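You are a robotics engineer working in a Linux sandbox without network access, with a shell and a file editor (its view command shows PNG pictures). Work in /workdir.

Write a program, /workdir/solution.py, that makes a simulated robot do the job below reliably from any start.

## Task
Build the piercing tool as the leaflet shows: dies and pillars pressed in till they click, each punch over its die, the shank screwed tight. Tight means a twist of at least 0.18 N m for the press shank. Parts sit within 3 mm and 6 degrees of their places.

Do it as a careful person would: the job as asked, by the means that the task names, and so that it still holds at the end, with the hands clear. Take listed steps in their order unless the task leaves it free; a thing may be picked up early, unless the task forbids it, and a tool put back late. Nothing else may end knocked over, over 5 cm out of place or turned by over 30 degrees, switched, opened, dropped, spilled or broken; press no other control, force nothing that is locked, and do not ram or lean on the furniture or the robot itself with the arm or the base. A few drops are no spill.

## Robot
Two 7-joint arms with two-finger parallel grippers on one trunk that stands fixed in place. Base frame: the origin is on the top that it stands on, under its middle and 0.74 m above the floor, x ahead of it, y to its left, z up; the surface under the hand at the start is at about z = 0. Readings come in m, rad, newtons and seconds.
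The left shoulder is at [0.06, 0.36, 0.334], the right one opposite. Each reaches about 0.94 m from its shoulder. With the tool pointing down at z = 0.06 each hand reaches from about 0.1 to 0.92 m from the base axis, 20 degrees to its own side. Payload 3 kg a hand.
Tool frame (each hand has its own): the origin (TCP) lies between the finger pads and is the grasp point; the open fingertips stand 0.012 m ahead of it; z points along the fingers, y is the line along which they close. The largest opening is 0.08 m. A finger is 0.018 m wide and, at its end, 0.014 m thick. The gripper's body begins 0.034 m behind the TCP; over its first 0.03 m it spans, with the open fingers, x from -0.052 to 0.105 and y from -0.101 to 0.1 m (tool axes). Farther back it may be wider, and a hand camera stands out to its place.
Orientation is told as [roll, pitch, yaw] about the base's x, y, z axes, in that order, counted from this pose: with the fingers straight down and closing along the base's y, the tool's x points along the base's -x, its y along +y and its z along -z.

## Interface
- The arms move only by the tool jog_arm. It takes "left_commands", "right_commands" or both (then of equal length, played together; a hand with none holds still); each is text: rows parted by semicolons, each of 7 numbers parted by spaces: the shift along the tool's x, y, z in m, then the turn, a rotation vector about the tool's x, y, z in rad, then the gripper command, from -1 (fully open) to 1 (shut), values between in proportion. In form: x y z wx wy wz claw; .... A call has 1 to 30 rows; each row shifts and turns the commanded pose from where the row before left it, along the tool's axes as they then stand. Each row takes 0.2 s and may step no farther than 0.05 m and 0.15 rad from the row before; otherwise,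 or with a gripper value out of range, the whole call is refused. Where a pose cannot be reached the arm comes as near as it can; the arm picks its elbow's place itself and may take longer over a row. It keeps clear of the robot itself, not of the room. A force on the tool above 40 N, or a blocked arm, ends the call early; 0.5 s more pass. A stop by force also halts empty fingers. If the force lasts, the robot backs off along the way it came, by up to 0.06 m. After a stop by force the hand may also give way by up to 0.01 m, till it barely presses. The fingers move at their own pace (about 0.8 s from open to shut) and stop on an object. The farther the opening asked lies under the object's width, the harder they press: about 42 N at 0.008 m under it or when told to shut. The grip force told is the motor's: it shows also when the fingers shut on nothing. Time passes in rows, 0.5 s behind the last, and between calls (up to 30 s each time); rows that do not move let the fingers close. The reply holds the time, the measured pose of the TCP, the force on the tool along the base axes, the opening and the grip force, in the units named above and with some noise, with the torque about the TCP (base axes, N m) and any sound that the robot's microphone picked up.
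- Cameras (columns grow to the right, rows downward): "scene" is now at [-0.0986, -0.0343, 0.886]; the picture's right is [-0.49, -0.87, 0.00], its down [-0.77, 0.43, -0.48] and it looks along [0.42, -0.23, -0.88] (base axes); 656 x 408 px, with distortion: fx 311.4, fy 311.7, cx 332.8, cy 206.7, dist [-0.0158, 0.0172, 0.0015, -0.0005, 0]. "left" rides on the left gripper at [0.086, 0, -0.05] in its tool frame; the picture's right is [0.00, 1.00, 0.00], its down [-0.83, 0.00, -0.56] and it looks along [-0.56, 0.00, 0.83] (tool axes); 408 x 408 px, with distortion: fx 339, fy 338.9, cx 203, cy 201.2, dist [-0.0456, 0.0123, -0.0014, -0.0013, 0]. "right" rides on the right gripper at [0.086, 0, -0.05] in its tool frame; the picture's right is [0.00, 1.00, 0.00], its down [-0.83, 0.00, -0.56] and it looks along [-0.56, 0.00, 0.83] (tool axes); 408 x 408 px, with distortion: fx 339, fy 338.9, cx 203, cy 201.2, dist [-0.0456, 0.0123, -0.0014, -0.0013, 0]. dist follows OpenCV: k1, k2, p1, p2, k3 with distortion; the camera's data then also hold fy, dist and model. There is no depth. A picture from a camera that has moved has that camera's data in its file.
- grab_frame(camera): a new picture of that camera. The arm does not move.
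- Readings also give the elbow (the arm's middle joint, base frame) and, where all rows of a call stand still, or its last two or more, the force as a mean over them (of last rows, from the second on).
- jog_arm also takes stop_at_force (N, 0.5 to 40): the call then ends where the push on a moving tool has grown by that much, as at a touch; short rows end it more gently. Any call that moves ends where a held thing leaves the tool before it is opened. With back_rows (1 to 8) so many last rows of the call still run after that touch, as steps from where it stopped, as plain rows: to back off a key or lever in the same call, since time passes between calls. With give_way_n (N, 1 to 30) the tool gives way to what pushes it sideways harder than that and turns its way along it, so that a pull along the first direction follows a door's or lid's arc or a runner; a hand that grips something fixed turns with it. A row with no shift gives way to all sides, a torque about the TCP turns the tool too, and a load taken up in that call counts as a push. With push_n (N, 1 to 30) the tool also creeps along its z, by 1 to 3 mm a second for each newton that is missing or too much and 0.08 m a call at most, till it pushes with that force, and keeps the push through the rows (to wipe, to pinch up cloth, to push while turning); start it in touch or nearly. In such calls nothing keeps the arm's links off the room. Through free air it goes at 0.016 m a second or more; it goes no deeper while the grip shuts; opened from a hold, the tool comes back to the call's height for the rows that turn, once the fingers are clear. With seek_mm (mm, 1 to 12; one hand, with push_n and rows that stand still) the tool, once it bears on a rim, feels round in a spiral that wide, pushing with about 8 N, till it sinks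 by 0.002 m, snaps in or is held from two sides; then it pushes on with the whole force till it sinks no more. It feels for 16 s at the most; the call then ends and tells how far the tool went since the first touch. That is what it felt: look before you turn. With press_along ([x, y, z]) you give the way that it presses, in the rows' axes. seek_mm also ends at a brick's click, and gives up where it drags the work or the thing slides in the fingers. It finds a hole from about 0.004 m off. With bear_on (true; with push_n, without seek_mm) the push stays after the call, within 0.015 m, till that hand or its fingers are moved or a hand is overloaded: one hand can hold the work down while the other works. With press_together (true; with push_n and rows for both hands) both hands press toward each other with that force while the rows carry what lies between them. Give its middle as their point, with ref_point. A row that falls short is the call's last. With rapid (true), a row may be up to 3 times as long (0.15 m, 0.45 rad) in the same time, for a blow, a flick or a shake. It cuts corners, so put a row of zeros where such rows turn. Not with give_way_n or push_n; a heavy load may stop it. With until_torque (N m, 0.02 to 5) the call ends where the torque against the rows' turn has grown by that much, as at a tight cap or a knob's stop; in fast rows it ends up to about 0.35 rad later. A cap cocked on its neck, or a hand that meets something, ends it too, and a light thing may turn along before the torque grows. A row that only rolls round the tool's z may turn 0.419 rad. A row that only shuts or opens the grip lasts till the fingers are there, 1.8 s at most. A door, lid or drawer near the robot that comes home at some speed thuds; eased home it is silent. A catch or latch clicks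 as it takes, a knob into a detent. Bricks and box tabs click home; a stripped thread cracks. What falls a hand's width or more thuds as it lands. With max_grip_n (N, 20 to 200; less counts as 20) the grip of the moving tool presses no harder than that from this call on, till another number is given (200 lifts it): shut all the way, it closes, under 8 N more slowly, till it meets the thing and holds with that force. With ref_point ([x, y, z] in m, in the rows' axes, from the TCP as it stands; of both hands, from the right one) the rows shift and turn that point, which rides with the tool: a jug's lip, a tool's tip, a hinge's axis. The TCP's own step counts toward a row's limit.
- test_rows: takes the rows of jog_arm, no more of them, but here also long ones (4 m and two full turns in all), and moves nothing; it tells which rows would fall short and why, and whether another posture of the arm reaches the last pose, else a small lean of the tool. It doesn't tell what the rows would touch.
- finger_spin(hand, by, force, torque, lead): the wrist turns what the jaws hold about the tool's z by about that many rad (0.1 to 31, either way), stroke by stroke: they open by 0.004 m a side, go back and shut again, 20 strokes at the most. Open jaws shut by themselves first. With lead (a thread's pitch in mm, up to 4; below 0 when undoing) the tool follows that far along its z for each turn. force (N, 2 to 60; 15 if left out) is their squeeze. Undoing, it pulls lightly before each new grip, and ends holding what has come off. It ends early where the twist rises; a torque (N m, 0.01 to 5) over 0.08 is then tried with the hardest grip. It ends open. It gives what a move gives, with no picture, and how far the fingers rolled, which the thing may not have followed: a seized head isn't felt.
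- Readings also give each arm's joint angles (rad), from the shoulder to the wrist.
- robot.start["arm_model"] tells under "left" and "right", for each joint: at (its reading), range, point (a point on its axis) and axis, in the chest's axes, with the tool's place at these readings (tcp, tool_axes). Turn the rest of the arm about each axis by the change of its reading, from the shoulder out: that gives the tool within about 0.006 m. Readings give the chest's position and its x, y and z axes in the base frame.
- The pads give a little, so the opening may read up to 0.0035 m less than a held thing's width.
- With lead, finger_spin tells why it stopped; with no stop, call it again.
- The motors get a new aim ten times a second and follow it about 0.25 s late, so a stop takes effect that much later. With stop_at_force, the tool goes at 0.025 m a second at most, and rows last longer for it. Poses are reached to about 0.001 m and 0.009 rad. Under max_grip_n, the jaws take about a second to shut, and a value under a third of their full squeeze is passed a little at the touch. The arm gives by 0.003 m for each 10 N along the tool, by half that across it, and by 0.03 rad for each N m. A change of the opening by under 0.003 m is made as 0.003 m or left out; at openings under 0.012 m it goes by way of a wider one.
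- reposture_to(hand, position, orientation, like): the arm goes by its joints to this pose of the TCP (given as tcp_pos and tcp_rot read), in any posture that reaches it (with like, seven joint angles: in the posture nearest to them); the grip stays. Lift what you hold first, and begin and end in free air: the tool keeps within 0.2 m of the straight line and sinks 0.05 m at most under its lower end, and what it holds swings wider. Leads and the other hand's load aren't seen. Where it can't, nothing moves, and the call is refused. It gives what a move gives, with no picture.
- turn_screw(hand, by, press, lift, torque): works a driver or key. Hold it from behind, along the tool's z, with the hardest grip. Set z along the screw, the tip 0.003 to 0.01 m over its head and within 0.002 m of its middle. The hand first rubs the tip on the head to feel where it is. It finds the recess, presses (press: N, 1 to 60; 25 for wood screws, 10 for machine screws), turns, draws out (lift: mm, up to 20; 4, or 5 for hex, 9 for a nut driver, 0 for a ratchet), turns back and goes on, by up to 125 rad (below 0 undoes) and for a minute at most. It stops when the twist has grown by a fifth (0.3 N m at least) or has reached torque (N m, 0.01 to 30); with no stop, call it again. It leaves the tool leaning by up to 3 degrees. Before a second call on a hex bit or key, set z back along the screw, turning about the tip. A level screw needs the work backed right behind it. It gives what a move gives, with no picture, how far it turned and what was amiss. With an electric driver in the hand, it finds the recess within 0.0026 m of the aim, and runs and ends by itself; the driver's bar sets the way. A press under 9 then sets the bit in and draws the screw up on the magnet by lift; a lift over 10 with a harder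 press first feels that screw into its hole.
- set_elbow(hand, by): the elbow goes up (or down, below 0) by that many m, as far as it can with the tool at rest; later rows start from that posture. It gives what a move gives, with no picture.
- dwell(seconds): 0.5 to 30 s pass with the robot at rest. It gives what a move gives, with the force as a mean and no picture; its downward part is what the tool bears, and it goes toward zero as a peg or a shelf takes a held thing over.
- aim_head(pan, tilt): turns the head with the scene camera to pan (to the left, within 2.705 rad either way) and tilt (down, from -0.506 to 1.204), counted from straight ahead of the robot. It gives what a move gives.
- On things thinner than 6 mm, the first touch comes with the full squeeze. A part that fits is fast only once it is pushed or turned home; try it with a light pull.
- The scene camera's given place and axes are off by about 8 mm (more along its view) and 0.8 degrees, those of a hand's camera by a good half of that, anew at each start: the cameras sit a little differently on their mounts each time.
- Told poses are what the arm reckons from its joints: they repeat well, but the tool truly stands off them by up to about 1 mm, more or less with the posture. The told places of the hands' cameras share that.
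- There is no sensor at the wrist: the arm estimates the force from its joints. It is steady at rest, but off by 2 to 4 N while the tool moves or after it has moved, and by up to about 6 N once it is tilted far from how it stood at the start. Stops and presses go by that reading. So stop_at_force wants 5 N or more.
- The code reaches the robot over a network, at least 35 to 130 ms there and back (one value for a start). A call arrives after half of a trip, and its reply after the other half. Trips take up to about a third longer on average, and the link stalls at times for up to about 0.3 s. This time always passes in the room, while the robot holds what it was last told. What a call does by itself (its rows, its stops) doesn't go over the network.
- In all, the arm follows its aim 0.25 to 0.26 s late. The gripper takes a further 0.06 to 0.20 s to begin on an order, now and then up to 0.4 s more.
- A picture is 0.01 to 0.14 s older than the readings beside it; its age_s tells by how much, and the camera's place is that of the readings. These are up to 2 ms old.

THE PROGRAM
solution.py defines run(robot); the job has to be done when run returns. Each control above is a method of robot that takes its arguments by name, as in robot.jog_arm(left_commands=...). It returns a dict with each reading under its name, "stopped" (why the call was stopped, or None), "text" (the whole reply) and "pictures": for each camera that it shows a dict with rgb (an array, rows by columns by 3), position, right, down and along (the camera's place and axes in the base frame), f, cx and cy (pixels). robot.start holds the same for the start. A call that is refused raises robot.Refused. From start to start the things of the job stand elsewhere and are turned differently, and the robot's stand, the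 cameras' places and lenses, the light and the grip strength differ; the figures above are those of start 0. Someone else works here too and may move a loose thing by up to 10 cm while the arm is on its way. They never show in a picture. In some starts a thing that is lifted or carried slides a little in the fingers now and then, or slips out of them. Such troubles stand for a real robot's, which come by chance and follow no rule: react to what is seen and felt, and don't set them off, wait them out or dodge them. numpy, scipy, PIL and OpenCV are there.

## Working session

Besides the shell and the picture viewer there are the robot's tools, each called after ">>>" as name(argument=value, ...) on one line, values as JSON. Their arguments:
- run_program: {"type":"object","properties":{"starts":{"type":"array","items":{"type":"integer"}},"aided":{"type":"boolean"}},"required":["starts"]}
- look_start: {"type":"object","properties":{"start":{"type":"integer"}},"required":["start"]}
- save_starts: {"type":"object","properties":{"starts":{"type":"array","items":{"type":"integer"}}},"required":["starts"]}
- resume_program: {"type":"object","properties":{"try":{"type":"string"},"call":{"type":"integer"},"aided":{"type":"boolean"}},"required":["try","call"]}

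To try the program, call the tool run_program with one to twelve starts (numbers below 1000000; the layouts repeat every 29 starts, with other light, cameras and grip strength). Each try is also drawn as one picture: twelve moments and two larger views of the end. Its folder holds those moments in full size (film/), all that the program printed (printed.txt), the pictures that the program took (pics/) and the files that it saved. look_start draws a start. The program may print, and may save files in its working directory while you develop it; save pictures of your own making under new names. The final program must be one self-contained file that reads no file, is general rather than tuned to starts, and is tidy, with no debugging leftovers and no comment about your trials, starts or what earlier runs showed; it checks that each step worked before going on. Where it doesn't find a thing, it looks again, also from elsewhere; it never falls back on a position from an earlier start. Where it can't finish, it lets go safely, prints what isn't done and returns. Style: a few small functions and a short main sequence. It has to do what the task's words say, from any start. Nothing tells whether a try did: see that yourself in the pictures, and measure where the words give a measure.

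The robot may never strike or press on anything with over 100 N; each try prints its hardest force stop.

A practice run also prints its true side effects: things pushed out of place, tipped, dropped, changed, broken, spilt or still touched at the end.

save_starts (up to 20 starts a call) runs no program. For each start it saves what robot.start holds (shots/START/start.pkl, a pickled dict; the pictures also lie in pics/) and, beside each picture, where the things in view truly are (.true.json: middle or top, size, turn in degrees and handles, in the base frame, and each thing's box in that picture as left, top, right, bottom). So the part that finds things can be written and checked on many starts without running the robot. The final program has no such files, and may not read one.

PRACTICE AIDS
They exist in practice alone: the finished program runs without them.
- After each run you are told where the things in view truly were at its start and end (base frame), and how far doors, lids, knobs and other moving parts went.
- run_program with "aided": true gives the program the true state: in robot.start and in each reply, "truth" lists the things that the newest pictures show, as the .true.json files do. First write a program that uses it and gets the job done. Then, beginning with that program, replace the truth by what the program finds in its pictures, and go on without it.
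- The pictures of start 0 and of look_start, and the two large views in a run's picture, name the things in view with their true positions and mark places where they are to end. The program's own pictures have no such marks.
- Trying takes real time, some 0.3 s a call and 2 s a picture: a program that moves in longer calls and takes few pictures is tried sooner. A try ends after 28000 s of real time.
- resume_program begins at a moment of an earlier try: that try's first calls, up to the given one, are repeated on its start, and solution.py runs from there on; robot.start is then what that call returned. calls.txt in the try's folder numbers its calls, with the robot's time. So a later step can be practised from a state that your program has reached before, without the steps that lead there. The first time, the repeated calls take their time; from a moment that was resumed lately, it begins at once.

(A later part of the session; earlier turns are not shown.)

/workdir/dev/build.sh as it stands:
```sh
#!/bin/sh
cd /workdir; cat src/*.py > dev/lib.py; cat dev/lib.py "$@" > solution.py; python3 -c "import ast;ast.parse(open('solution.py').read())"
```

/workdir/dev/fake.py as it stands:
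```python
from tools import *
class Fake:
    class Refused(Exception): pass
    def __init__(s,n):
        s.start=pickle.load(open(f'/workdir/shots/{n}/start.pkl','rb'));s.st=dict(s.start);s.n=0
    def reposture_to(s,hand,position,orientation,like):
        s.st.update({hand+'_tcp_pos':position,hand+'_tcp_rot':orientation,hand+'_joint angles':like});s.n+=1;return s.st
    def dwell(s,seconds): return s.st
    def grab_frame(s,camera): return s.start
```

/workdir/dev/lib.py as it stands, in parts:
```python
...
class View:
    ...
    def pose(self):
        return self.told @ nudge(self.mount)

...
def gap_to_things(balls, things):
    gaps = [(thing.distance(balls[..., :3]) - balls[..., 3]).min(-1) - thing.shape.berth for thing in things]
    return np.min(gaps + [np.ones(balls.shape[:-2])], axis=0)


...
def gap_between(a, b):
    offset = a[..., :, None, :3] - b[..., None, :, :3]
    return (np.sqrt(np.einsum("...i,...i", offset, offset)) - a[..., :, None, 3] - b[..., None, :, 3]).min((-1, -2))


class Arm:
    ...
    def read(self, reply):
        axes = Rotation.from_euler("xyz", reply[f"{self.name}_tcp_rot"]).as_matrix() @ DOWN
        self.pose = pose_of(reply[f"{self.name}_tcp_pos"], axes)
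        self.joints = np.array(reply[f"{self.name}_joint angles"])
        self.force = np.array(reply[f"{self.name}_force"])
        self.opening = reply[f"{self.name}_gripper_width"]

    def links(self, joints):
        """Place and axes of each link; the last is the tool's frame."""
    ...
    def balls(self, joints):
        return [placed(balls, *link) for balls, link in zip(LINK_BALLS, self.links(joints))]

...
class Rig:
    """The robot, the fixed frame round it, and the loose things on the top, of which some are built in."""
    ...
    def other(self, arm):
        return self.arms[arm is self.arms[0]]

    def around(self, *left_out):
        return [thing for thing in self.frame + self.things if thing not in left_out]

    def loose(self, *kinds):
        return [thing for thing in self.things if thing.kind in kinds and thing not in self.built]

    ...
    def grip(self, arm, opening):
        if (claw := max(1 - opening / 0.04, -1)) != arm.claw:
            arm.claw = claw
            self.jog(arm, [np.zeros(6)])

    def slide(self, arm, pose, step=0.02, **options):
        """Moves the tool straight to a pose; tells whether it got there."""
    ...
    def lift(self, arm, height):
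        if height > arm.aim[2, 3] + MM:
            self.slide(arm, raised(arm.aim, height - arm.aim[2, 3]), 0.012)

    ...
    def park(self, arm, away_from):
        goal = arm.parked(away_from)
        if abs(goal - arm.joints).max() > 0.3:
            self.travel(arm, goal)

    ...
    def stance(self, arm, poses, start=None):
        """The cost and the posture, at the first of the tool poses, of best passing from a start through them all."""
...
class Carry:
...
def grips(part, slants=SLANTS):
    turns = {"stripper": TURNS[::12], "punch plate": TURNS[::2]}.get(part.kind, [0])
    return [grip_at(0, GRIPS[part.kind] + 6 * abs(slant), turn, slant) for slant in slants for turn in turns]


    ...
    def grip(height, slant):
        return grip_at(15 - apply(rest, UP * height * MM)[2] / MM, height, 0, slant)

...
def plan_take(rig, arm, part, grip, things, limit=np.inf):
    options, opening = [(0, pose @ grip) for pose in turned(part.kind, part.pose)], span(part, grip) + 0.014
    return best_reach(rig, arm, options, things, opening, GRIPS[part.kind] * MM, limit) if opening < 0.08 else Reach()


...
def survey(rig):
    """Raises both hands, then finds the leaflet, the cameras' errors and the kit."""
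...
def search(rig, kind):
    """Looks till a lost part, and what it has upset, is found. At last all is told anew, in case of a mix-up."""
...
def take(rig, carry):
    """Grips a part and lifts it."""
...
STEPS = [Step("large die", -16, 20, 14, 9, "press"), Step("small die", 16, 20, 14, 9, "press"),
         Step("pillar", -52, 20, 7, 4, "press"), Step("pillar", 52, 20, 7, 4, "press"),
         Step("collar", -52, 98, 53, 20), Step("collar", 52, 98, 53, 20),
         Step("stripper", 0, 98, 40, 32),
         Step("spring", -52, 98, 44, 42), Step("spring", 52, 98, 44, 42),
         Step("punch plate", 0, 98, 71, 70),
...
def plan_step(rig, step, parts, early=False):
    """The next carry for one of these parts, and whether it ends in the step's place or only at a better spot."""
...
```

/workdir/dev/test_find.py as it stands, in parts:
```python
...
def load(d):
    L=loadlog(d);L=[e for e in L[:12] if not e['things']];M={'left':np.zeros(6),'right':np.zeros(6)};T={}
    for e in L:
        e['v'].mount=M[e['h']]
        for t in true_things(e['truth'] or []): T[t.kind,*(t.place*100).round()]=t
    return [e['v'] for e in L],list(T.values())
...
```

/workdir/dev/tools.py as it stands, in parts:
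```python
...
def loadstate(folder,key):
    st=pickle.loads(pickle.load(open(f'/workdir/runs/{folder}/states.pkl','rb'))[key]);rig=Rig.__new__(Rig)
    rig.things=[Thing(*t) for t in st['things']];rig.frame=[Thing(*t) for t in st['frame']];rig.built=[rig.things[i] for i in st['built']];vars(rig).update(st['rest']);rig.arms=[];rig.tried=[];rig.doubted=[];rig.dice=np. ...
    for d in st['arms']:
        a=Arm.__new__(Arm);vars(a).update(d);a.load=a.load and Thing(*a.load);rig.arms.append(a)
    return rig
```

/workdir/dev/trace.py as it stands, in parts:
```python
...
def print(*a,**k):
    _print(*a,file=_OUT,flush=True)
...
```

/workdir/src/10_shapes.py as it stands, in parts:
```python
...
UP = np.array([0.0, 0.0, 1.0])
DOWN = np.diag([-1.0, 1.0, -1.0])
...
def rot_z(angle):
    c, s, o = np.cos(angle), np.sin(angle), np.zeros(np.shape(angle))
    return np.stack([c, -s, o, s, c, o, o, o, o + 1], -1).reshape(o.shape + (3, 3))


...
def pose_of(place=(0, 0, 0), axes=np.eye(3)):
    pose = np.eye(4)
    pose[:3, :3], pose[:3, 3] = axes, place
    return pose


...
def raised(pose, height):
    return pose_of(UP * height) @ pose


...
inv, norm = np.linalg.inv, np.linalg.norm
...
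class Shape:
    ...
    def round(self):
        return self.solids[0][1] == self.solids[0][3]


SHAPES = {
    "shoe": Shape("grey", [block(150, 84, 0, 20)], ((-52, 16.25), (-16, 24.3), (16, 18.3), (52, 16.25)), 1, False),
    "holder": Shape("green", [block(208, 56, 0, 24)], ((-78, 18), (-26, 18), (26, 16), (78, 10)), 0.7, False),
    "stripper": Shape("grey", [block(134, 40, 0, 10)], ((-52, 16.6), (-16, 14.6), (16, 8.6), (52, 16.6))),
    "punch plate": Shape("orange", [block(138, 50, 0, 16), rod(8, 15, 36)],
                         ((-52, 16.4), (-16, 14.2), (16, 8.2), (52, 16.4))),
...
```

```bash
cd /workdir && sed -n '/== shank/,$p' runs/034_start38/trace.txt | sed -e 's/  */ /g' | cut -c1-190 | head -70; cat > tmp/e4.py <<'E'
import sys; sys.path[:0]=['/workdir/dev']
from tools import *
run=sys.argv[1]
S=pickle.load(open(f'runs/{run}/states.pkl','rb'))
for key in S:
    if str(key)[0]!='T' or (sys.argv[2:] and key not in sys.argv[2:]): continue
    rig=loadstate(run,key);k=rig.last[1];a=rig.arms[k.get('hand','left' if 'left_commands' in k else 'right')=='right']
    o=rig.other(a);ob=np.vstack(o.balls(o.joints))
    def d(q):
        b=a.balls(q);return 'self %s other %d '%([min(round(float(gap_between(b[i][3*(i==4):],b[j]))*1e3) for j in (0,1)) for i in (4,5,6)],gap_between(np.vstack(b[2:]),ob)*1e3)+' '.join('%s%s'%(t.kind,[int(gap_to_things(x,[t])*1e3) for x in b[2:]]) for t in rig.frame if gap_to_things(np.vstack(b[2:]),[t])<.09)
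    print(key,rig.last[0][:3],a.name[0],a.joints.round(2),d(a.joints),'->',d(np.array(k['like'])) if 'like' in k else '')
E
python3 tmp/e4.py 034_start38 | cut -c1-300 | head -30
```

```text
== shank 0 call 502 cpu189
 take left shank [ 8.4 -129.4 0. ] slant 0.00 cost 2.7+0.3
 #503 jog l t985 [ 299.2 -250.1 191.6] F [ 0. -1.2 -0.6] w38.9 sl0.80 
 #504 rep r t987 [-168.5 -832.6 520.9] F [-1.3 0.4 -0.5] w33.9 sl0.89 
 #505 rep r t989 [ 176.4 -872.9 521.2] F [-1.4 -0.1 -1.3] w33.9 sl1.15 
 #506 rep l t994 [ 370.4 -156.2 200.2] F [-1.1 0.3 0.3] w38.9 sl1.08 
 #507 rep l t996 [ 374.7 -112.3 200.4] F [-0.2 -1. -1. ] w38.9 sl0.98 
 #508 rep l t998 [ 296.6 -122.4 164.3] F [ 0.7 0.6 -0.3] w38.9 sl0.91 
 #509 rep l t1000 [ 89.4 -133.8 155.2] F [ 0.6 0.5 -0.2] w38.9 sl0.76 
!! #509 reposture_to was refused: it found no way there; nothing moved
 #510 rep l t1002 [ 50. -129.9 140.3] F [ 0.9 -0.3 -0.4] w38.9 sl0.72 
!! #510 reposture_to was refused: it found no way there; nothing moved
!! #510 reposture_to was refused: it found no way there; nothing moved
 #511 jog l t1004 [ 29.4 -129.1 141. ] F [ 0.1 -0.4 -0.9] w38.9 sl0.70 
!! #511 reposture_to was refused: it found no way there; nothing moved
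 #512 jog l t1005 [ 9.2 -129.6 145.8] F [ 0.9 -0.1 -0.8] w38.9 sl0.69 
 spot v82 shank 0.50 [-0.1 0.6 0. 0. 0. 0. ]
 #515 jog l t1009 [ 8.6 -129. 62.5] F [-1.2 0.3 0.8] w38.9 sl0.60 
 spot v83 shank 0.50 [-0. 0.4 0. 0. 0. 0. ]
 #518 jog l t1013 [ 9.2 -129.2 43.5] F [-0.7 0.2 -0.1] w38.9 sl0.24 
 #519 jog l t1015 [ 9.6 -129.4 146.4] F [-0.3 -0.4 -1.2] w38.9 sl0.38 
!! #519 the fingers missed the shank
shank: the fingers missed the shank
 >> search #519
 #520 rep l t1021 [196.5 -81.1 189.1] F [-0.3 0.5 -1.5] w38.9 sl0.71 
 #521 rep l t1024 [185.8 -46.6 184.7] F [-0.4 -0.1 -2. ] w38.9 sl0.84 
 #522 rep l t1026 [136.2 -72.9 212.4] F [0. 0.5 0.3] w38.9 sl0.83 
 #523 rep l t1028 [ 73.8 -98.4 264.5] F [-0.5 -0.1 0.7] w38.9 sl0.79 {'OFF': ([1.16, -0.02, 0.28, 2.24, 0.29, 1.23, 0.63], [1.38, -0.02, 0.06, 2.25, 0.29, 1.23, 0.63])}
 #524 rep l t1029 [ 59.8 -110.5 329.3] F [ 0.5 -0.4 1.2] w38.9 sl0.74 
 find [('shank', 0.39, [8.0, -131.0, 0.0], 0)]
 missing []
 take left shank [ 7.9 -131.3 0. ] slant 0.00 cost 2.7+0.2
 #527 rep l t1035 [ 95.2 -99.2 246.1] F [-0.2 -0.8 0.5] w38.9 sl0.75 
 #528 rep l t1037 [144.4 -85.8 165.7] F [ 0.3 -1.2 0.2] w38.9 sl0.72 
 #529 rep l t1039 [ 108.1 -139. 153.8] F [ 0.3 0.1 -1.7] w38.9 sl0.72 
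!! #529 reposture_to was refused: it found no way there; nothing moved
 #530 jog l t1044 [ 8.3 -131.3 146.5] F [ 1.1 -0.8 -0.5] w38.9 sl0.70 
 spot v85 shank 0.66 [ 0.3 2.4 0. 0. 0. -0. ]
 #533 jog l t1048 [ 8.4 -128.7 62. ] F [0.3 0.7 0.4] w38.9 sl0.55 
 spot v86 shank 0.57 [-0.3 0.6 0. 0. 0. 0. ]
 #536 jog l t1052 [ 9. -128.7 48.1] F [-0.1 0.5 0.8] w38.9 sl0.40 
 #537 jog l t1054 [ 8.3 -128.2 145.9] F [ 0.9 -0.2 -1.4] w38.9 sl0.47 
!! #537 the fingers missed the shank
shank: the fingers missed the shank
 >> search #537
 #538 rep l t1064 [ 59.4 -105.4 158.1] F [-0.1 0.6 -1. ] w38.9 sl0.81 
 #539 rep l t1065 [151.1 -75.4 173.4] F [-0.2 0.1 -2.1] w38.9 sl0.80 
 #540 rep l t1067 [251.7 -59.3 319.7] F [-0.1 -0.7 -2.1] w38.9 sl0.77 
 #541 rep l t1068 [236.1 -56.6 323.8] F [ 0.8 0.6 -1.2] w38.9 sl0.76 
!! #541 reposture_to was refused: it found no way there; nothing moved
 #542 rep l t1069 [ 147.5 -105. 319.1] F [ 1.2 0. -2.4] w38.9 sl0.89 
!! #542 reposture_to was refused: it found no way there; nothing moved
 #543 jog l t1074 [ 50.3 -133.3 315.8] F [ 1. -0.2 -1.6] w38.9 sl1.06 
!! #543 reposture_to was refused: it found no way there; nothing moved
!! #543 reposture_to was refused: it found no way there; nothing moved
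 #544 jog l t1077 [ -2. -147.1 321.4] F [ 0.7 0.8 -1.5] w38.9 sl1.02 
!! #544 reposture_to was refused: it found no way there; nothing moved
 #545 jog l t1080 [ -48.1 -155. 330.3] F [ 0.5 0.3 -1.9] w38.9 sl0.94 
 find [('shank', 0.56, [7.0, -129.0, 0.0], 0)]
 missing ['shank']
!! #547 there is no way for the left arm
!! #547 there is no way for the left arm
 find [('shank', 0.56, [7.0, -129.0, 0.0], 0)]
 missing ['shank']
!! #547 reposture_to was refused: it found no way there; nothing moved
!! #547 reposture_to was refused: it found no way there; nothing moved
 #548 jog l t1116 [-125.3 -179. 400.2] F [ 0.8 -0.7 -3.2] w38.9 sl0.82 
!! #548 reposture_to was refused: it found no way there; nothing moved
 #549 jog l t1121 [-193.8 -187.7 480.5] F [-0.1 -1. -1.3] w38.9 sl0.61 
 #550 rep l t1124 [120.5 -2.4 595.5] F [ 0.3 0.3 -1.9] w38.9 sl0.49 
T256 rep r [-0.3   0.02  0.7   2.5   0.24  0.8  -2.49] self [228, 229, 276] other 482  -> self [118, 116, 189] other 397 
T385 jog r [-2.24 -1.3   1.79  2.78  1.42  1.67 -0.53] self [144, 112, 121] other 436 arm base[198, 240, 193, 171, 77] -> 
T509 rep l [ 0.52  0.38  1.05  2.28 -0.66  0.93 -2.24] self [297, 277, 341] other 72 mast[273, 183, 124, 89, 92] arm base[615, 505, 221, 163, 57] -> self [269, 244, 317] other 103 mast foot[436, 386, 183, 181, 80] mast[316, 220, 89, 56, 44] arm base[594, 486, 196, 181, 79]
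T510 rep l [ 0.42  0.51  1.18  2.32 -0.78  0.88 -2.58] self [282, 260, 330] other 63 mast foot[442, 397, 191, 186, 88] mast[293, 201, 105, 71, 71] arm base[601, 491, 201, 163, 37] -> self [276, 252, 324] other 78 mast foot[439, 391, 186, 182, 87] mast[304, 210, 97, 63, 63] arm base[597, 488, 197, 17
T511 rep l [ 0.35  0.63  1.29  2.33 -0.9   0.89 -2.72] self [278, 253, 323] other 78 mast foot[435, 386, 187, 182, 87] mast[315, 222, 100, 66, 63] arm base[592, 484, 194, 170, 52] -> self [269, 244, 317] other 103 mast foot[436, 386, 183, 181, 80] mast[316, 220, 89, 56, 44] arm base[594, 486, 196, 1
T519 jog l [ 0.22  1.35  1.55  2.31 -1.42  1.4  -2.7 ] self [286, 256, 314] other 94 mast foot[348, 305, 190, 183, 80] mast[360, 289, 106, 65, 43] arm base[523, 423, 181, 182, 79] far side[47, 118, 219, 424, 414] -> 
T529 rep l [ 0.35  0.45  1.18  2.31 -0.86  0.88 -1.87] self [286, 262, 319] other 83 arm base[623, 511, 227, 170, 61] -> self [270, 246, 310] other 75 mast foot[436, 386, 183, 181, 80] mast[313, 217, 89, 55, 59] arm base[593, 485, 195, 180, 57]
T537 jog l [ 0.22  1.26  1.53  2.32 -1.37  1.33 -1.68] self [285, 255, 304] other 79 mast foot[363, 318, 189, 183, 78] mast[360, 287, 104, 64, 56] arm base[533, 432, 182, 182, 59] far side[67, 143, 230, 424, 374] -> 
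T541 rep l [ 0.56 -0.15  0.86  2.27 -0.64  1.35 -0.22] self [308, 288, 280] other 93  -> self [368, 357, 327] other 63 mast[232, 112, 64, 51, 58]
T542 rep l [ 0.64 -0.02  0.97  2.14 -0.58  1.43 -0.21] self [336, 318, 301] other 65 mast[254, 136, 95, 73, 74] -> self [368, 357, 327] other 63 mast[232, 112, 64, 51, 58]
T543 rep l [ 0.45  0.48  1.5   1.97 -0.8   1.72  0.02] self [371, 351, 305] other 57 mast[268, 171, 98, 66, 58] -> self [385, 377, 342] other 57 mast[211, 96, 47, 63, 59]
T544 rep l [ 0.65  0.71  1.51  1.83 -0.9   1.91 -0.06] self [395, 383, 332] other 37 mast[240, 158, 107, 79, 59] -> self [400, 392, 353] other 61 mast[190, 84, 36, 79, 58]
T547 rep l [ 0.81  0.78  1.49  1.71 -0.91  2.   -0.21] self [409, 397, 348] other 46 mast[204, 131, 83, 92, 59] -> self [423, 414, 388] other 83 mast[182, 118, 71, 86, 74]
T548 rep l [ 0.91  0.91  1.67  1.52 -0.96  2.   -0.18] self [426, 416, 382] other 80 mast[173, 123, 77, 90, 74] -> self [435, 428, 412] other 128 mast[156, 109, 64, 72, 73]
T617 rep l [ 0.17  0.31  1.05  2.3  -0.61  0.84 -2.24] self [290, 271, 343] other 108  -> self [263, 240, 318] other 75 mast foot[444, 396, 180, 180, 87] mast[294, 195, 81, 47, 55] arm base[604, 494, 203, 181, 56]
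T618 rep l [ 0.29  0.41  1.14  2.34 -0.68  0.79 -2.38] self [277, 256, 332] other 91 arm base[638, 525, 245, 178, 79] -> self [263, 240, 318] other 75 mast foot[444, 396, 180, 180, 87] mast[294, 195, 81, 47, 55] arm base[604, 494, 203, 181, 56]
T626 jog l [ 0.23  1.26  1.53  2.31 -1.37  1.34 -2.2 ] self [285, 255, 314] other 75 mast foot[362, 318, 190, 184, 87] mast[359, 287, 104, 65, 54] arm base[532, 431, 182, 182, 57] far side[67, 142, 230, 425, 386] -> 
T634 rep l [ 0.97 -0.02  0.55  2.44  0.14  0.82  1.41] self [255, 256, 272] other 91 mast[262, 147, 101, 68, 64] -> self [258, 250, 279] other 86 mast foot[470, 436, 207, 209, 87] mast[249, 141, 90, 56, 52] arm base[652, 538, 258, 192, 70]
T635 rep l [0.98 0.05 0.56 2.42 0.   0.8  1.4 ] self [265, 262, 283] other 91 mast[251, 139, 94, 61, 58] arm base[667, 554, 277, 208, 82] -> self [258, 250, 279] other 86 mast foot[470, 436, 207, 209, 87] mast[249, 141, 90, 56, 52] arm base[652, 538, 258, 192, 70]
T636 rep l [ 0.4   0.22  1.16  2.41 -0.3   0.78  1.5 ] self [246, 235, 261] other 86 mast foot[468, 434, 208, 209, 86] mast[271, 167, 100, 66, 52] arm base[651, 537, 255, 193, 71] -> self [261, 249, 286] other 86 mast foot[463, 426, 199, 200, 80] mast[252, 146, 87, 52, 48] arm base[639, 525, 242, 18
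T637 rep l [ 0.36  0.37  1.22  2.38 -0.55  0.81  1.57] self [260, 242, 272] other 86 mast foot[458, 419, 201, 200, 79] mast[288, 189, 102, 68, 48] arm base[631, 519, 231, 183, 66] -> self [264, 248, 294] other 90 mast foot[458, 418, 196, 195, 80] mast[259, 155, 85, 50, 46] arm base[628, 516, 229, 18
T638 rep l [ 0.33  0.51  1.28  2.35 -0.75  0.84  1.59] self [271, 249, 284] other 90 mast foot[448, 407, 201, 197, 80] mast[304, 208, 102, 68, 46] arm base[613, 506, 215, 182, 70] -> self [260, 240, 298] other 117 mast foot[448, 401, 179, 179, 70] mast[275, 173, 74, 40, 28]
T646 jog l [ 0.23  1.32  1.55  2.31 -1.4   1.38  1.73] self [286, 256, 289] other 90 mast foot[352, 309, 190, 184, 69] mast[360, 288, 105, 65, 27] far side[54, 126, 223, 425, 382] -> 
T648 rep l [ 0.49  0.68  1.27  2.17 -0.99  1.46  0.78] self [327, 301, 275] other 67 mast foot[418, 380, 230, 198, 83] mast[287, 200, 108, 73, 41] arm base[555, 462, 193, 148, 89] -> self [369, 351, 310] other 62 mast[226, 116, 72, 60, 54]
T649 rep l [ 0.64  0.51  1.18  2.09 -0.81  1.52  0.37] self [348, 326, 287] other 60 mast[249, 153, 102, 70, 62] -> self [359, 339, 297] other 57 mast[237, 136, 94, 67, 62]
T650 rep l [ 0.62  0.52  1.26  2.04 -0.8   1.62  0.23] self [359, 338, 293] other 53 mast[248, 152, 101, 70, 61] -> self [369, 351, 310] other 62 mast[226, 116, 72, 60, 54]
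T651 rep l [ 0.58  0.63  1.42  1.98 -0.86  1.77  0.14] self [373, 352, 301] other 44 mast[257, 166, 103, 72, 54] -> self [374, 360, 325] other 61 mast[221, 109, 64, 61, 52]
T652 rep l [ 0.6   0.63  1.43  1.94 -0.85  1.8   0.04] self [382, 362, 314] other 42 mast[251, 161, 103, 73, 53] -> self [378, 370, 327] other 61 mast[217, 103, 57, 61, 50]
T653 rep l [ 0.62  0.68  1.47  1.9  -0.87  1.87 -0.06] self [388, 372, 318] other 37 mast[248, 162, 105, 75, 50] -> self [382, 374, 329] other 62 mast[213, 98, 49, 61, 48]
T654 rep l [ 0.63  0.73  1.52  1.86 -0.9   1.91 -0.15] self [392, 379, 317] other 38 mast[246, 164, 104, 75, 47] -> self [386, 378, 331] other 61 mast[210, 94, 43, 60, 45]
```

```bash
cd /workdir && cat > dev/exp_mast.py <<'E'

def run(robot):
    rig=Rig(robot);L,R=rig.arms
    for arm in rig.arms: rig.lift(arm,0.4)
    for arm in sorted(rig.arms, key=lambda arm: -abs(arm.pose[1, 3])): rig.park(arm, np.array([0.4, 0, 0]))
    rig.floor=.12
    def gaps(a):
        b=a.balls(a.joints);return ' '.join('%s%s'%(t.kind,[int(gap_to_things(x,[t])*1e3) for x in b[2:]]) for t in rig.frame if gap_to_things(np.vstack(b[2:]),[t])<.12)
    def go(a,to):
        rig.slide(a,to,.005,stop_at_force=10);_print('   ->',(a.pose[:3,3]*1e3).round(),a.joints.round(2),gaps(a),'|',rig.reply['text'][:330].replace('\n',' '))
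    def test(a,d):
        r=robot.test_rows(**{a.name+'_commands':' '.join(map(str,[*(np.array(d)@a.aim[:3,:3]),0,0,0,-1]))});_print('TEST',d,r['text'][:600])
    try:
        rig.go(L,np.array([.52,.38,1.05,2.28,-.66,.93,-2.24]))
        go(L,pose_of((.009,-.129,.146),L.aim[:3,:3]))
        test(L,(0,0,-.125))
        go(L,raised(L.aim,-.06))
        test(L,(0,0,-.065))
        test(L,(0,.06,0))
        test(L,(-.1,0,0))
    except Trouble as t: _print(t)
E
sh dev/build.sh dev/trace.py dev/exp_mast.py; head -3 runs/034_start38/calls.txt | cut -c1-300; sed -n '516,519p' runs/034_start38/calls.txt | cut -c1-300
```

```text
1 1.6 s jog_arm
2 4.5 s jog_arm
3 6.8 s reposture_to
516 1006.4 s grab_frame
517 1009.3 s jog_arm
518 1010.4 s dwell
519 1010.5 s grab_frame
```

>>> run_program(starts=[38], aided=true)

```text
start 38: the program ran to its end; ended at 27 s after 11 calls; force stops 1, the hardest at 45 N; side effects: reducer leaflet was pushed out of place; reducer leaflet is still touched; picture: runs/035_start38/film.png
truly, at the start (base frame, m): die shoe middle [0.341, -0.234, 0.01], turned -58.0 degrees; stripper collar middle [0.678, -0.362, 0.006], turned 156.0 degrees; stripper collar middle [0.4, -0.498, 0.006], turned 19.0 degrees; blue die spring middle [0.574, -0.493, 0.014], turned -54.0 degrees; large piercing punch middle [0.19, -0.23, 0.031], turned 71.0 degrees; black stripper plate middle [0.41, -0.425, 0.005], turned -40.0 degrees; orange punch plate middle [0.514, -0.335, 0.018], turned -19.0 degrees; guide pillar middle [0.187, 0.037, 0.052], turned -52.0 degrees; guide pillar middle [0.219, -0.004, 0.052], turned -52.0 degrees; large die button middle [0.24, -0.325, 0.01], turned -77.0 degrees; small die button middle [0.453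, -0.168, 0.01], turned -58.0 degrees; press shank middle [0.009, -0.129, 0.018], turned 65.0 degrees; piercing tool leaflet middle [0.569, -0.026, 0.133], turned -49.0 degrees; pillar and punch holder middle [0.235, -0.024, 0.012], turned -52.0 degrees; reducer leaflet middle [0.605, 0.323, 0.133], turned 135.0 degrees
truly, at the end (base frame, m): die shoe middle [0.341, -0.234, 0.01], turned -58.0 degrees; stripper collar middle [0.678, -0.362, 0.006], turned 156.0 degrees; stripper collar middle [0.4, -0.498, 0.006], turned 19.0 degrees; blue die spring middle [0.574, -0.493, 0.014], turned -54.0 degrees; large piercing punch middle [0.19, -0.23, 0.031], turned 71.0 degrees; small piercing punch middle [0.271, -0.445, 0.031], turned 166.0 degrees; black stripper plate middle [0.41, -0.425, 0.005], turned -40.0 degrees; orange punch plate middle [0.514, -0.335, 0.018], turned -19.0 degrees; guide pillar middle [0.187, 0.037, 0.052], turned -52.0 degrees; guide pillar middle [0.219, -0.004, 0.052], turned -52.0 degrees; large die button middle [0.24, -0.325, 0.01], turned -77.0 degrees; small die button middle [0.453, -0.168, 0.01], turned -58.0 degrees; press shank middle [0.009, -0.129, 0.018], turned 65.0 degrees; reducer leaflet middle [0.576, 0.218, 0.134], turned 135.0 degrees; piercing tool leaflet middle [0.563, -0.039, 0.133], turned -45.0 degrees; reducer top plate middle [0.793, 0.511, 0.005], turned 135.0 degrees
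the left arm did not get through
```

```bash
cd /workdir && python3 - <<'E'
s=open('dev/exp_mast.py').read()
s=s.replace("""    for arm in rig.arms: rig.lift(arm,0.4)
    for arm in sorted(rig.arms, key=lambda arm: -abs(arm.pose[1, 3])): rig.park(arm, np.array([0.4, 0, 0]))
    rig.floor=.12
""","    survey(rig);rig.park(R,np.array([0,-.13,0]))\n")
open('dev/exp_mast.py','w').write(s)
E
sh dev/build.sh dev/trace.py dev/exp_mast.py
```

```text
(no output)
```

>>> run_program(starts=[38], aided=true)

```text
start 38: the program ran to its end; ended at 135 s after 64 calls; force stops 0; side effects: none; picture: runs/036_start38/film.png
truly, at the start (base frame, m): die shoe middle [0.341, -0.234, 0.01], turned -58.0 degrees; stripper collar middle [0.678, -0.362, 0.006], turned 156.0 degrees; stripper collar middle [0.4, -0.498, 0.006], turned 19.0 degrees; blue die spring middle [0.574, -0.493, 0.014], turned -54.0 degrees; large piercing punch middle [0.19, -0.23, 0.031], turned 71.0 degrees; black stripper plate middle [0.41, -0.425, 0.005], turned -40.0 degrees; orange punch plate middle [0.514, -0.335, 0.018], turned -19.0 degrees; guide pillar middle [0.187, 0.037, 0.052], turned -52.0 degrees; guide pillar middle [0.219, -0.004, 0.052], turned -52.0 degrees; large die button middle [0.24, -0.325, 0.01], turned -77.0 degrees; small die button middle [0.453, -0.168, 0.01], turned -58.0 degrees; press shank middle [0.009, -0.129, 0.018], turned 65.0 degrees; piercing tool leaflet middle [0.569, -0.026, 0.133], turned -49.0 degrees; pillar and punch holder middle [0.235, -0.024, 0.012], turned -52.0 degrees; reducer leaflet middle [0.605, 0.323, 0.133], turned 135.0 degrees
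truly, at the end (base frame, m): die shoe middle [0.341, -0.234, 0.01], turned -58.0 degrees; stripper collar middle [0.678, -0.362, 0.006], turned 156.0 degrees; stripper collar middle [0.4, -0.498, 0.006], turned 19.0 degrees; blue die spring middle [0.574, -0.493, 0.014], turned -54.0 degrees; large piercing punch middle [0.19, -0.23, 0.031], turned 71.0 degrees; black stripper plate middle [0.41, -0.425, 0.005], turned -40.0 degrees; orange punch plate middle [0.514, -0.335, 0.018], turned -19.0 degrees; guide pillar middle [0.187, 0.037, 0.052], turned -52.0 degrees; guide pillar middle [0.219, -0.004, 0.052], turned -52.0 degrees; large die button middle [0.24, -0.325, 0.01], turned -77.0 degrees; small die button middle [0.453, -0.168, 0.01], turned -58.0 degrees; press shank middle [0.009, -0.129, 0.018], turned 65.0 degrees; pillar and punch holder middle [0.235, -0.024, 0.012], turned -52.0 degrees
   -> [   9. -130.  146.] [ 0.38  1.3   1.55  2.19 -1.35  1.62 -1.73] mast foot[319, 293, 213, 199, 95] mast[328, 253, 103, 68, 65] arm base[480, 389, 169, 167, 46] leaflet[115, 183, 264, 443, 375] far side[94, 158, 273, 476, 395] | time: 132.4 left_tcp_pos: [0.0093, -0.1301, 0.1457] left_tcp_rot: [-0.227, -0.044, 2.014] left_force: [0.3, 1.1, 0.0] left_ft_torque: [-0.14, 0.16, 0.0] left_gripper_width: 0.0801 left_grasp_force: 0.0 left_joint angles: [0.38, 1.297, 1.546, 2.189, -1.351, 1.625, -1.728] left_elbow: [0.3121, 0.17, 0.417] right_tcp_pos: [-0.0064,
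TEST (0, 0, -0.125) left hand would fall short: row 1 (row 1: the arm would meet the robot's body; short by 0.103 m and 0.0 rad; no clear posture reaches the last pose from here; it does with the tool turned by [0.105, -0.244, -0.017] rad about the base axes)
   -> [   9. -130.  126.] [ 0.38  1.48  1.57  2.19 -1.49  1.75 -1.7 ] mast foot[283, 254, 196, 182, 80] mast[316, 249, 102, 67, 64] arm base[458, 359, 150, 151, 35] leaflet[90, 135, 239, 434, 366] far side[67, 114, 255, 466, 385] | time: 134.6 left_tcp_pos: [0.0094, -0.1301, 0.1257] left_tcp_rot: [-0.227, -0.044, 2.014] left_force: [0.3, 0.6, 1.0] left_ft_torque: [-0.14, 0.04, -0.01] left_gripper_width: 0.0801 left_grasp_force: 0.1 left_joint angles: [0.384, 1.485, 1.569, 2.187, -1.487, 1.751, -1.705] left_elbow: [0.321, 0.1659, 0.361] left hand out of rea
TEST (0, 0, -0.065) left hand would fall short: row 1 (row 1: the arm would meet the robot's body; short by 0.065 m and 0.0 rad; no clear posture reaches the last pose from here; it does with the tool turned by [-0.244, 0.087, -0.035] rad about the base axes)
TEST (0, 0.06, 0) left hand would fall short: row 1 (row 1: the arm would meet the robot's body; short by 0.06 m and 0.0 rad; no clear posture reaches the last pose from here; it does with the tool turned by [-0.105, 0.244, 0.017] rad about the base axes)
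TEST (-0.1, 0, 0) left hand would fall short: row 1 (row 1: the arm would meet the robot's body; short by 0.1 m and 0.0 rad; no clear posture reaches the last pose from here; it does with the tool turned by [-0.087, -0.244, -0.052] rad about the base axes)
```

```bash
cd /workdir && cat > tmp/e5.py <<'E'
import sys; sys.path[:0]=['/workdir/dev']
from tools import *
rig=loadstate('034_start38','T519');a=rig.arms[0]
Q=[loadstate('034_start38',k).arms[0].joints for k in('T511','T519','T537','T626','T646')]+[np.array(q) for q in([0.38,1.297,1.546,2.189,-1.351,1.625,-1.728],[0.384,1.485,1.569,2.187,-1.487,1.751,-1.705])]
for q in Q:
    l=a.links(q);b=a.balls(q)
    print(q.round(2),'elbow',(l[3][0]*1e3).round(),'wrist',(l[4][0]*1e3).round(),'r %.0f'%(norm(l[4][0][:2])*1e3),'j7',(b[5][1,:3]*1e3).round(),'tcp',(l[6][0]*1e3).round())
print(a.limits.round(2))
E
python3 tmp/e5.py; sed -n '/!! #547/,$p' runs/034_start38/trace.txt | sed -e 's/  */ /g' | cut -c1-150 | sed -n '125,175p'
```

```text
[ 0.35  0.63  1.29  2.33 -0.9   0.89 -2.72] elbow [227. 216. 575.] wrist [ 74. -71. 353.] r 103 j7 [  16. -140.  382.] tcp [  29. -129.  141.]
[ 0.22  1.35  1.55  2.31 -1.42  1.4  -2.7 ] elbow [342. 211. 403.] wrist [ 80. -77. 353.] r 111 j7 [   9. -128.  388.] tcp [   9. -129.  146.]
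[ 0.22  1.26  1.53  2.32 -1.37  1.33 -1.68] elbow [336. 212. 428.] wrist [ 79. -76. 353.] r 110 j7 [   8. -128.  388.] tcp [   9. -128.  146.]
[ 0.23  1.26  1.53  2.31 -1.37  1.34 -2.2 ] elbow [335. 212. 427.] wrist [ 79. -76. 354.] r 110 j7 [   8. -128.  388.] tcp [   8. -128.  146.]
[ 0.23  1.32  1.55  2.31 -1.4   1.38  1.73] elbow [340. 211. 411.] wrist [ 79. -77. 353.] r 110 j7 [   7. -128.  388.] tcp [   7. -128.  146.]
[ 0.38  1.3   1.55  2.19 -1.35  1.62 -1.73] elbow [312. 170. 417.] wrist [  42. -110.  367.] r 118 j7 [ -35. -163.  381.] tcp [   9. -130.  145.]
[ 0.38  1.48  1.57  2.19 -1.49  1.75 -1.7 ] elbow [321. 165. 361.] wrist [  43. -112.  347.] r 120 j7 [ -36. -163.  361.] tcp [   9. -130.  125.]
[[-2.86  2.86]
 [-1.73  1.73]
 [-2.86  2.86]
 [ 0.1   3.04]
 [-2.86  2.86]
 [-0.58  3.12]
 [-3.65  2.08]]
!! #658 reposture_to was refused: it found no way there; nothing moved
!! #658 reposture_to was refused: it found no way there; nothing moved
 #659 jog l t1328 [ 21.3 -140.6 302.1] F [ 0.4 -0.4 -1.4] w38.9 sl0.70 
!! #659 reposture_to was refused: it found no way there; nothing moved
 #660 jog l t1331 [ 79.6 -128.6 277.2] F [ 0.6 -1. -2.3] w38.9 sl0.64 
 #661 rep l t1333 [173. -88. 245.8] F [-0.1 -0.3 -2. ] w38.9 sl0.88 
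 #662 rep l t1335 [306.9 45.6 210.2] F [-1.5 0.6 -1.6] w38.9 sl0.73 
 #663 rep l t1337 [524.9 175.4 352.1] F [-0.2 1.4 -0.6] w38.9 sl1.11 
 #664 rep l t1339 [558.7 442.5 373.3] F [ 0.1 1. -0.5] w38.9 sl1.16 
 #665 rep l t1341 [380. 773.2 430.3] F [-0.5 -1.2 0.9] w38.9 sl1.21 {'OFF': ([-0.96, 0.02, 0.13, 1.76, -0.19, 1.58, -0.08], [-1.12, 0.02, 0.28, 1.77, 
 #666 rep l t1343 [ 59.5 883.8 520.8] F [-0.8 1. -0.4] w38.9 sl1.15 
 #667 rep r t1345 [-113.2 -855.1 520.7] F [-1. -0.3 -0.5] w33.9 sl1.02 
 #668 rep l t1348 [485.2 645.1 447.3] F [ 1.1 -1.1 -0.6] w38.9 sl1.23 {'OFF': ([-0.97, -0.06, 0.33, 1.81, 0.12, 1.55, 0.2], [-0.8, -0.06, 0.16, 1.81, 
 #669 rep l t1350 [514.4 173.7 381.6] F [ 1.2 -1.6 0.3] w38.9 sl1.12 {'OFF': ([-0.42, -0.01, 0.71, 1.92, 0.23, 1.56, 0.4], [-0.09, -0.01, 0.38, 1.92, 
 #670 rep l t1353 [152.4 -95.9 329.1] F [0.3 0.5 0.6] w38.9 sl1.01 
 find [('shank', 0.33, [6.0, -129.0, 0.0], 0)]
 missing ['shank']
 #673 rep r t1357 [ 331. -809.9 520.8] F [-2.1 -0.7 -0.2] w33.9 sl1.15 
 #674 rep l t1363 [ 69.4 -111.3 457.9] F [ 0.3 -0.9 -0.3] w38.9 sl1.17 
!! #674 reposture_to was refused: it found no way there; nothing moved
 #675 rep l t1364 [ -7.1 -143. 448. ] F [ 0. -0.4 -0.5] w38.9 sl1.18 {'OFF': ([0.93, 0.0, 0.72, 1.73, 0.14, 1.67, 0.48], [1.08, -0.0, 0.56, 1.73, 0.14
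!! #675 reposture_to was refused: it found no way there; nothing moved
 #676 jog l t1369 [ -91.3 -161.2 427.6] F [ 0.2 1.3 -0.6] w38.9 sl1.05 
!! #676 reposture_to was refused: it found no way there; nothing moved
 #677 jog l t1374 [ -91.8 -105.6 329.3] F [-1.1 0.3 0.3] w38.9 sl1.24 
 find [('shank', 0.43, [6.0, -130.0, 0.0], 0)]
 missing ['shank']
!! #679 reposture_to was refused: it found no way there; nothing moved
 #680 jog l t1379 [ -91.6 -121.1 328.5] F [ 0.2 1.1 -1.7] w38.9 sl1.21 
!! #680 reposture_to was refused: it found no way there; nothing moved
!! #680 reposture_to was refused: it found no way there; nothing moved
!! #680 reposture_to was refused: it found no way there; nothing moved
 #681 jog l t1380 [ -79.1 -127. 319.8] F [-0.2 1. 0.2] w38.9 sl1.14 
!! #681 reposture_to was refused: it found no way there; nothing moved
 #682 jog l t1382 [ -66.4 -132.6 315. ] F [-0.2 0.8 -1. ] w38.9 sl1.10 
!! #682 reposture_to was refused: it found no way there; nothing moved
!! #682 reposture_to was refused: it found no way there; nothing moved
 #683 jog l t1383 [ -52.8 -137.7 310.8] F [ 0.4 1. -0.6] w38.9 sl1.06 
!! #683 reposture_to was refused: it found no way there; nothing moved
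 #684 jog l t1384 [ -40.1 -142.7 309.2] F [ 0.2 1.1 -1.4] w38.9 sl1.02 
!! #684 reposture_to was refused: it found no way there; nothing moved
!! #684 reposture_to was refused: it found no way there; nothing moved
!! #684 reposture_to was refused: it found no way there; nothing moved
!! #684 reposture_to was refused: it found no way there; nothing moved
 #685 jog l t1386 [ -36.5 -152.8 308.4] F [-0.4 0.9 -1.7] w38.9 sl0.94 
!! #685 reposture_to was refused: it found no way there; nothing moved
 #686 jog l t1387 [ -33.1 -163.2 308.1] F [ 0. 0.3 -1.8] w38.9 sl0.83 
!! #686 reposture_to was refused: it found no way there; nothing moved
!! #686 reposture_to was refused: it found no way there; nothing moved
 #687 jog l t1389 [ -30.7 -173.3 309.4] F [-0.2 0.3 -1.4] w38.9 sl0.72 
!! #687 reposture_to was refused: it found no way there; nothing moved
```

```bash
cd /workdir && cat > dev/exp_mast.py <<'E'

def run(robot):
    rig=Rig(robot);L,R=rig.arms
    survey(rig);rig.park(R,np.array([0,-.13,0]));rig.grip(L,.03);out=[]
    def test(a,d):
        r=robot.test_rows(**{a.name+'_commands':' '.join(map(str,[*(np.array(d)@a.aim[:3,:3]),0,0,0,a.claw]))});m=_re.search(r'row 1: ([^;]*); short by ([0-9.]*)',r['text'])
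        return (m.group(1)[-12:],float(m.group(2))) if m else ('ok',0)
    for head in (0.8,0,-0.8,-1.5):
      for z in (.15,.25,.35,.5):
        try:
            u=rot_z(head)[:,0];P=pose_of(u*(.2 if head<-1 else .24)+UP*z,rot_z(head)@DOWN)
            c,q=min([rig.stance(L,[P])],key=lambda s:s[0])
            if q is None: _print(head,z,'no stance');continue
            rig.go(L,q);why,short=test(L,-u*.2);r=norm(L.pose[:2,3])-.2+short
            s=''
            if z==.15:
                for zz in (.1,.05,.02):
                    rr=robot.test_rows(left_commands=';'.join(' '.join(map(str,[*(np.array(d)@L.aim[:3,:3]),0,0,0,L.claw])) for d in(UP*(zz-z),-u*.2)));m=_re.search(r'row (\d): ([^;]*); short by ([0-9.]*)',rr['text']);s+=' z%.2f:%s'%(zz,m and (m.group(1),round(norm(L.pose[:2,3])-.2+float(m.group(3)),3)))
            _print(head,z,why,'r %.3f'%r,L.joints.round(2),s)
        except Trouble as t: _print(head,z,t)
E
sh dev/build.sh dev/trace.py dev/exp_mast.py
```

```text
(no output)
```

>>> run_program(starts=[38], aided=true)

```text
start 38: the program ran to its end; ended at 229 s after 162 calls; force stops 0; side effects: none; picture: runs/037_start38/film.png
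truly, at the start (base frame, m): die shoe middle [0.341, -0.234, 0.01], turned -58.0 degrees; stripper collar middle [0.678, -0.362, 0.006], turned 156.0 degrees; stripper collar middle [0.4, -0.498, 0.006], turned 19.0 degrees; blue die spring middle [0.574, -0.493, 0.014], turned -54.0 degrees; large piercing punch middle [0.19, -0.23, 0.031], turned 71.0 degrees; black stripper plate middle [0.41, -0.425, 0.005], turned -40.0 degrees; orange punch plate middle [0.514, -0.335, 0.018], turned -19.0 degrees; guide pillar middle [0.187, 0.037, 0.052], turned -52.0 degrees; guide pillar middle [0.219, -0.004, 0.052], turned -52.0 degrees; large die button middle [0.24, -0.325, 0.01], turned -77.0 degrees; small die button middle [0.453, -0.168, 0.01], turned -58.0 degrees; press shank middle [0.009, -0.129, 0.018], turned 65.0 degrees; piercing tool leaflet middle [0.569, -0.026, 0.133], turned -49.0 degrees; pillar and punch holder middle [0.235, -0.024, 0.012], turned -52.0 degrees; reducer leaflet middle [0.605, 0.323, 0.133], turned 135.0 degrees
truly, at the end (base frame, m): die shoe middle [0.341, -0.234, 0.01], turned -58.0 degrees; large piercing punch middle [0.19, -0.23, 0.031], turned 71.0 degrees; orange punch plate middle [0.514, -0.335, 0.018], turned -19.0 degrees; guide pillar middle [0.187, 0.037, 0.052], turned -52.0 degrees; guide pillar middle [0.219, -0.004, 0.052], turned -52.0 degrees; large die button middle [0.24, -0.325, 0.01], turned -77.0 degrees; small die button middle [0.453, -0.168, 0.01], turned -58.0 degrees; press shank middle [0.009, -0.129, 0.018], turned 65.0 degrees
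0.8 0.15 he shoulder) r 0.158 [ 2.09 -0.18 -0.92  2.76  2.84 -0.51 -0.9 ]  z0.10:('1', np.float64(0.046)) z0.05:('1', np.float64(0.096)) z0.02:('1', np.float64(0.123))
0.8 0.25 no stance
0.8 0.35 ok r 0.040 [ 1.09 -1.2  -0.03  2.9  -0.03  1.44  1.88] 
0.8 0.5 ok r 0.040 [ 0.77 -1.08  0.13  2.46  0.12  1.75  1.66] 
0 0.15 robot's body r 0.103 [ 0.89 -0.08  0.22  2.72  0.03  0.49  1.09]  z0.10:('2', np.float64(0.114)) z0.05:('2', np.float64(0.125)) z0.02:('2', np.float64(0.143))
0 0.25 robot's body r 0.080 [ 1.03 -0.32  0.08  2.65  0.04  0.82  1.08] 
0 0.35 robot's body r 0.056 [ 1.01 -0.46  0.09  2.49  0.05  1.11  1.07] 
0 0.5 ok r 0.040 [ 1.06 -0.49  0.03  2.13  0.02  1.5   1.09] 
-0.8 0.15 robot's body r 0.109 [ 1.25  0.26  0.12  2.25 -0.06  0.63  0.61]  z0.10:('2', np.float64(0.12)) z0.05:('2', np.float64(0.13)) z0.02:('2', np.float64(0.146))
-0.8 0.25 ok r 0.039 [ 1.62  0.08 -0.25  2.19  0.02  0.87  0.56] 
-0.8 0.35 ok r 0.039 [ 0.66 -0.04  0.7   2.06  0.03  1.11  0.56] 
-0.8 0.5 ok r 0.040 [ 0.8  -0.06  0.55  1.7   0.03  1.49  0.55] 
-1.5 0.15 robot's body r 0.120 [ 1.34  0.32  0.31  2.18 -0.15  0.66  0.26]  z0.10:('2', np.float64(0.127)) z0.05:('2', np.float64(0.129)) z0.02:('2', np.float64(0.15))
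-1.5 0.25 robot's body r 0.039 [ 1.3   0.14  0.36  2.12 -0.07  0.88  0.2 ] 
-1.5 0.35 robot's body r 0.035 [ 2.21  0.03 -0.56  1.99  0.02  1.13  0.14] 
-1.5 0.5 robot's body r 0.030 [ 0.25  0.04  1.43  1.63 -0.04  1.5   0.18]
```

```bash
cd /workdir && sh dev/build.sh; cat dev/plan_all.py; cat > tmp/e6.py <<'E'
import sys; sys.path[:0]=['/workdir/dev']
from tools import *
for berth in (0,.02,.03,.045):
    SHAPES['mast'].berth=berth
    rig=loadstate('034_start38',502);part=rig.loose('shank')[0];step=STEPS[-1]
    for a in rig.arms:
        print(berth,a.name,[round(float(plan_take(rig,a,part,g,rig.around(part)).cost),1) for g in grips(part)])
    c,f=plan_step(rig,step,[part]);print('  plan',c.take.arm.name,f,round(c.cost,1),'slant %.2f'%np.arcsin(c.take.tool[2,0]))
E
python3 tmp/e6.py
```

```text
from fake import *
from plot import truth
import os
os.chdir('/workdir')
def world(s):
    rig=Rig(Fake(s));tr=truth(s);rig.things=true_things(tr);rig.floor=TRAVEL_FLOOR
    if s==2: rig.things+=[Thing('collar',pose_of((.205,.355,0))),Thing('small punch',pose_of((.257,.426,0)))]
    t=[t for t in tr if 'piercing tool' in t['name']][0];P=pose_of(t['centre'][:2]+[0],rot_z(np.radians(t['yaw'])))@pose_of((0,-.0247,0))
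    rig.frame+=[Thing('leaflet',P@nudge([0,0,.133,1.06,0,0])),Thing('far side',P@pose_of((0,.69,0),rot_z(np.pi/2)))]
    rig.built=[t for t in rig.things if t.kind=='shoe']
    for a in rig.arms: a.joints=a.parked(np.array([.4,0,0]));a.pose=pose_of(*a.links(a.joints)[-1])
    return rig
def tag(r,c): return '%s%.0f%s'%(r.arm.name[0],c,'/'*round(np.arccos(min(1,-r.tool[2,2]))/.25))
def move(rig,step,parts,early=False):
    o=''
    for _ in range(1 if early else 4):
        c,final=plan_step(rig,step,parts,early);part=c.part or parts[0]
        if c.part is None:
            if step.kind!='stripper': o+='XXX';break
            try: r=plan_touch(rig,part,0,(0,-.03,.03,-.055,.055));sh=plan_drag(rig,part,r)
            except Trouble as t: o+=str(t);break
            o+='drag:%s@%.0f%s>'%(tag(r,r.cost),1e3*(inv(part.pose)@r.tool)[0,3],(sh@part.pose[:3,:3]*1e3)[:2].round());part.pose=pose_of(sh)@part.pose
        else:
            o+=tag(c.take,c.cost);part.pose=c.goal
            if final: break
            o+='>'
    return part,o
if __name__=='__main__':
  for s in sys.argv[1:]:
    rig=world(int(s.rstrip('abcd')));t0=time.time();out=[]
    if not s.isdigit():
        for t in rig.things: t.pose[:2,3]+=np.random.default_rng(ord(s[-1])).normal(0,.001,2)
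    stack=list(rig.built)
    for step in STEPS:
        for part in rig.loose(step.kind):
            if awkwardness(rig,part,rig.frame+stack)==np.inf: out.append('['+step.kind+' '+move(rig,step,[part],True)[1]+']')
        stack.append(Thing(step.kind,place_for(rig,step,step.seat)))
    out.append('%.0fs'%(time.time()-t0))
    for step in STEPS:
        parts=rig.loose(step.kind);seat=place_for(rig,step,step.seat)
        if not parts: o='-';part=Thing(step.kind,seat);rig.things.append(part)
        else: part,o=move(rig,step,parts)
        part.pose=seat;rig.built.append(part)
        if step.fixing=='press':
            try: r=plan_touch(rig,part);o+='p'+tag(r,r.cost)
            except Trouble: o+='pXXX'
        out.append(o)
    print(s,*out,'%.0fs'%(time.time()-t0),flush=True)
0 left [2.7, 3.2, 2.8, 4.5, 5.1, 7.0, inf]
0 right [inf, 7.4, 8.6, 7.4, 7.8, 9.7, inf]
  plan left True 3.0 slant 0.00
0.02 left [3.0, 3.9, 2.9, 4.5, 5.1, 7.1, inf]
0.02 right [inf, inf, inf, 8.4, 9.3, 9.7, inf]
  plan left True 3.4 slant 0.00
0.03 left [3.6, 5.0, 3.0, 4.7, 5.1, 7.6, inf]
0.03 right [inf, inf, inf, 8.8, inf, inf, inf]
  plan left True 4.0 slant 0.00
0.045 left [5.7, inf, 4.5, 5.2, 5.1, inf, inf]
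0.045 right [inf, inf, inf, inf, inf, inf, inf]
  plan left True 6.2 slant 0.00
```

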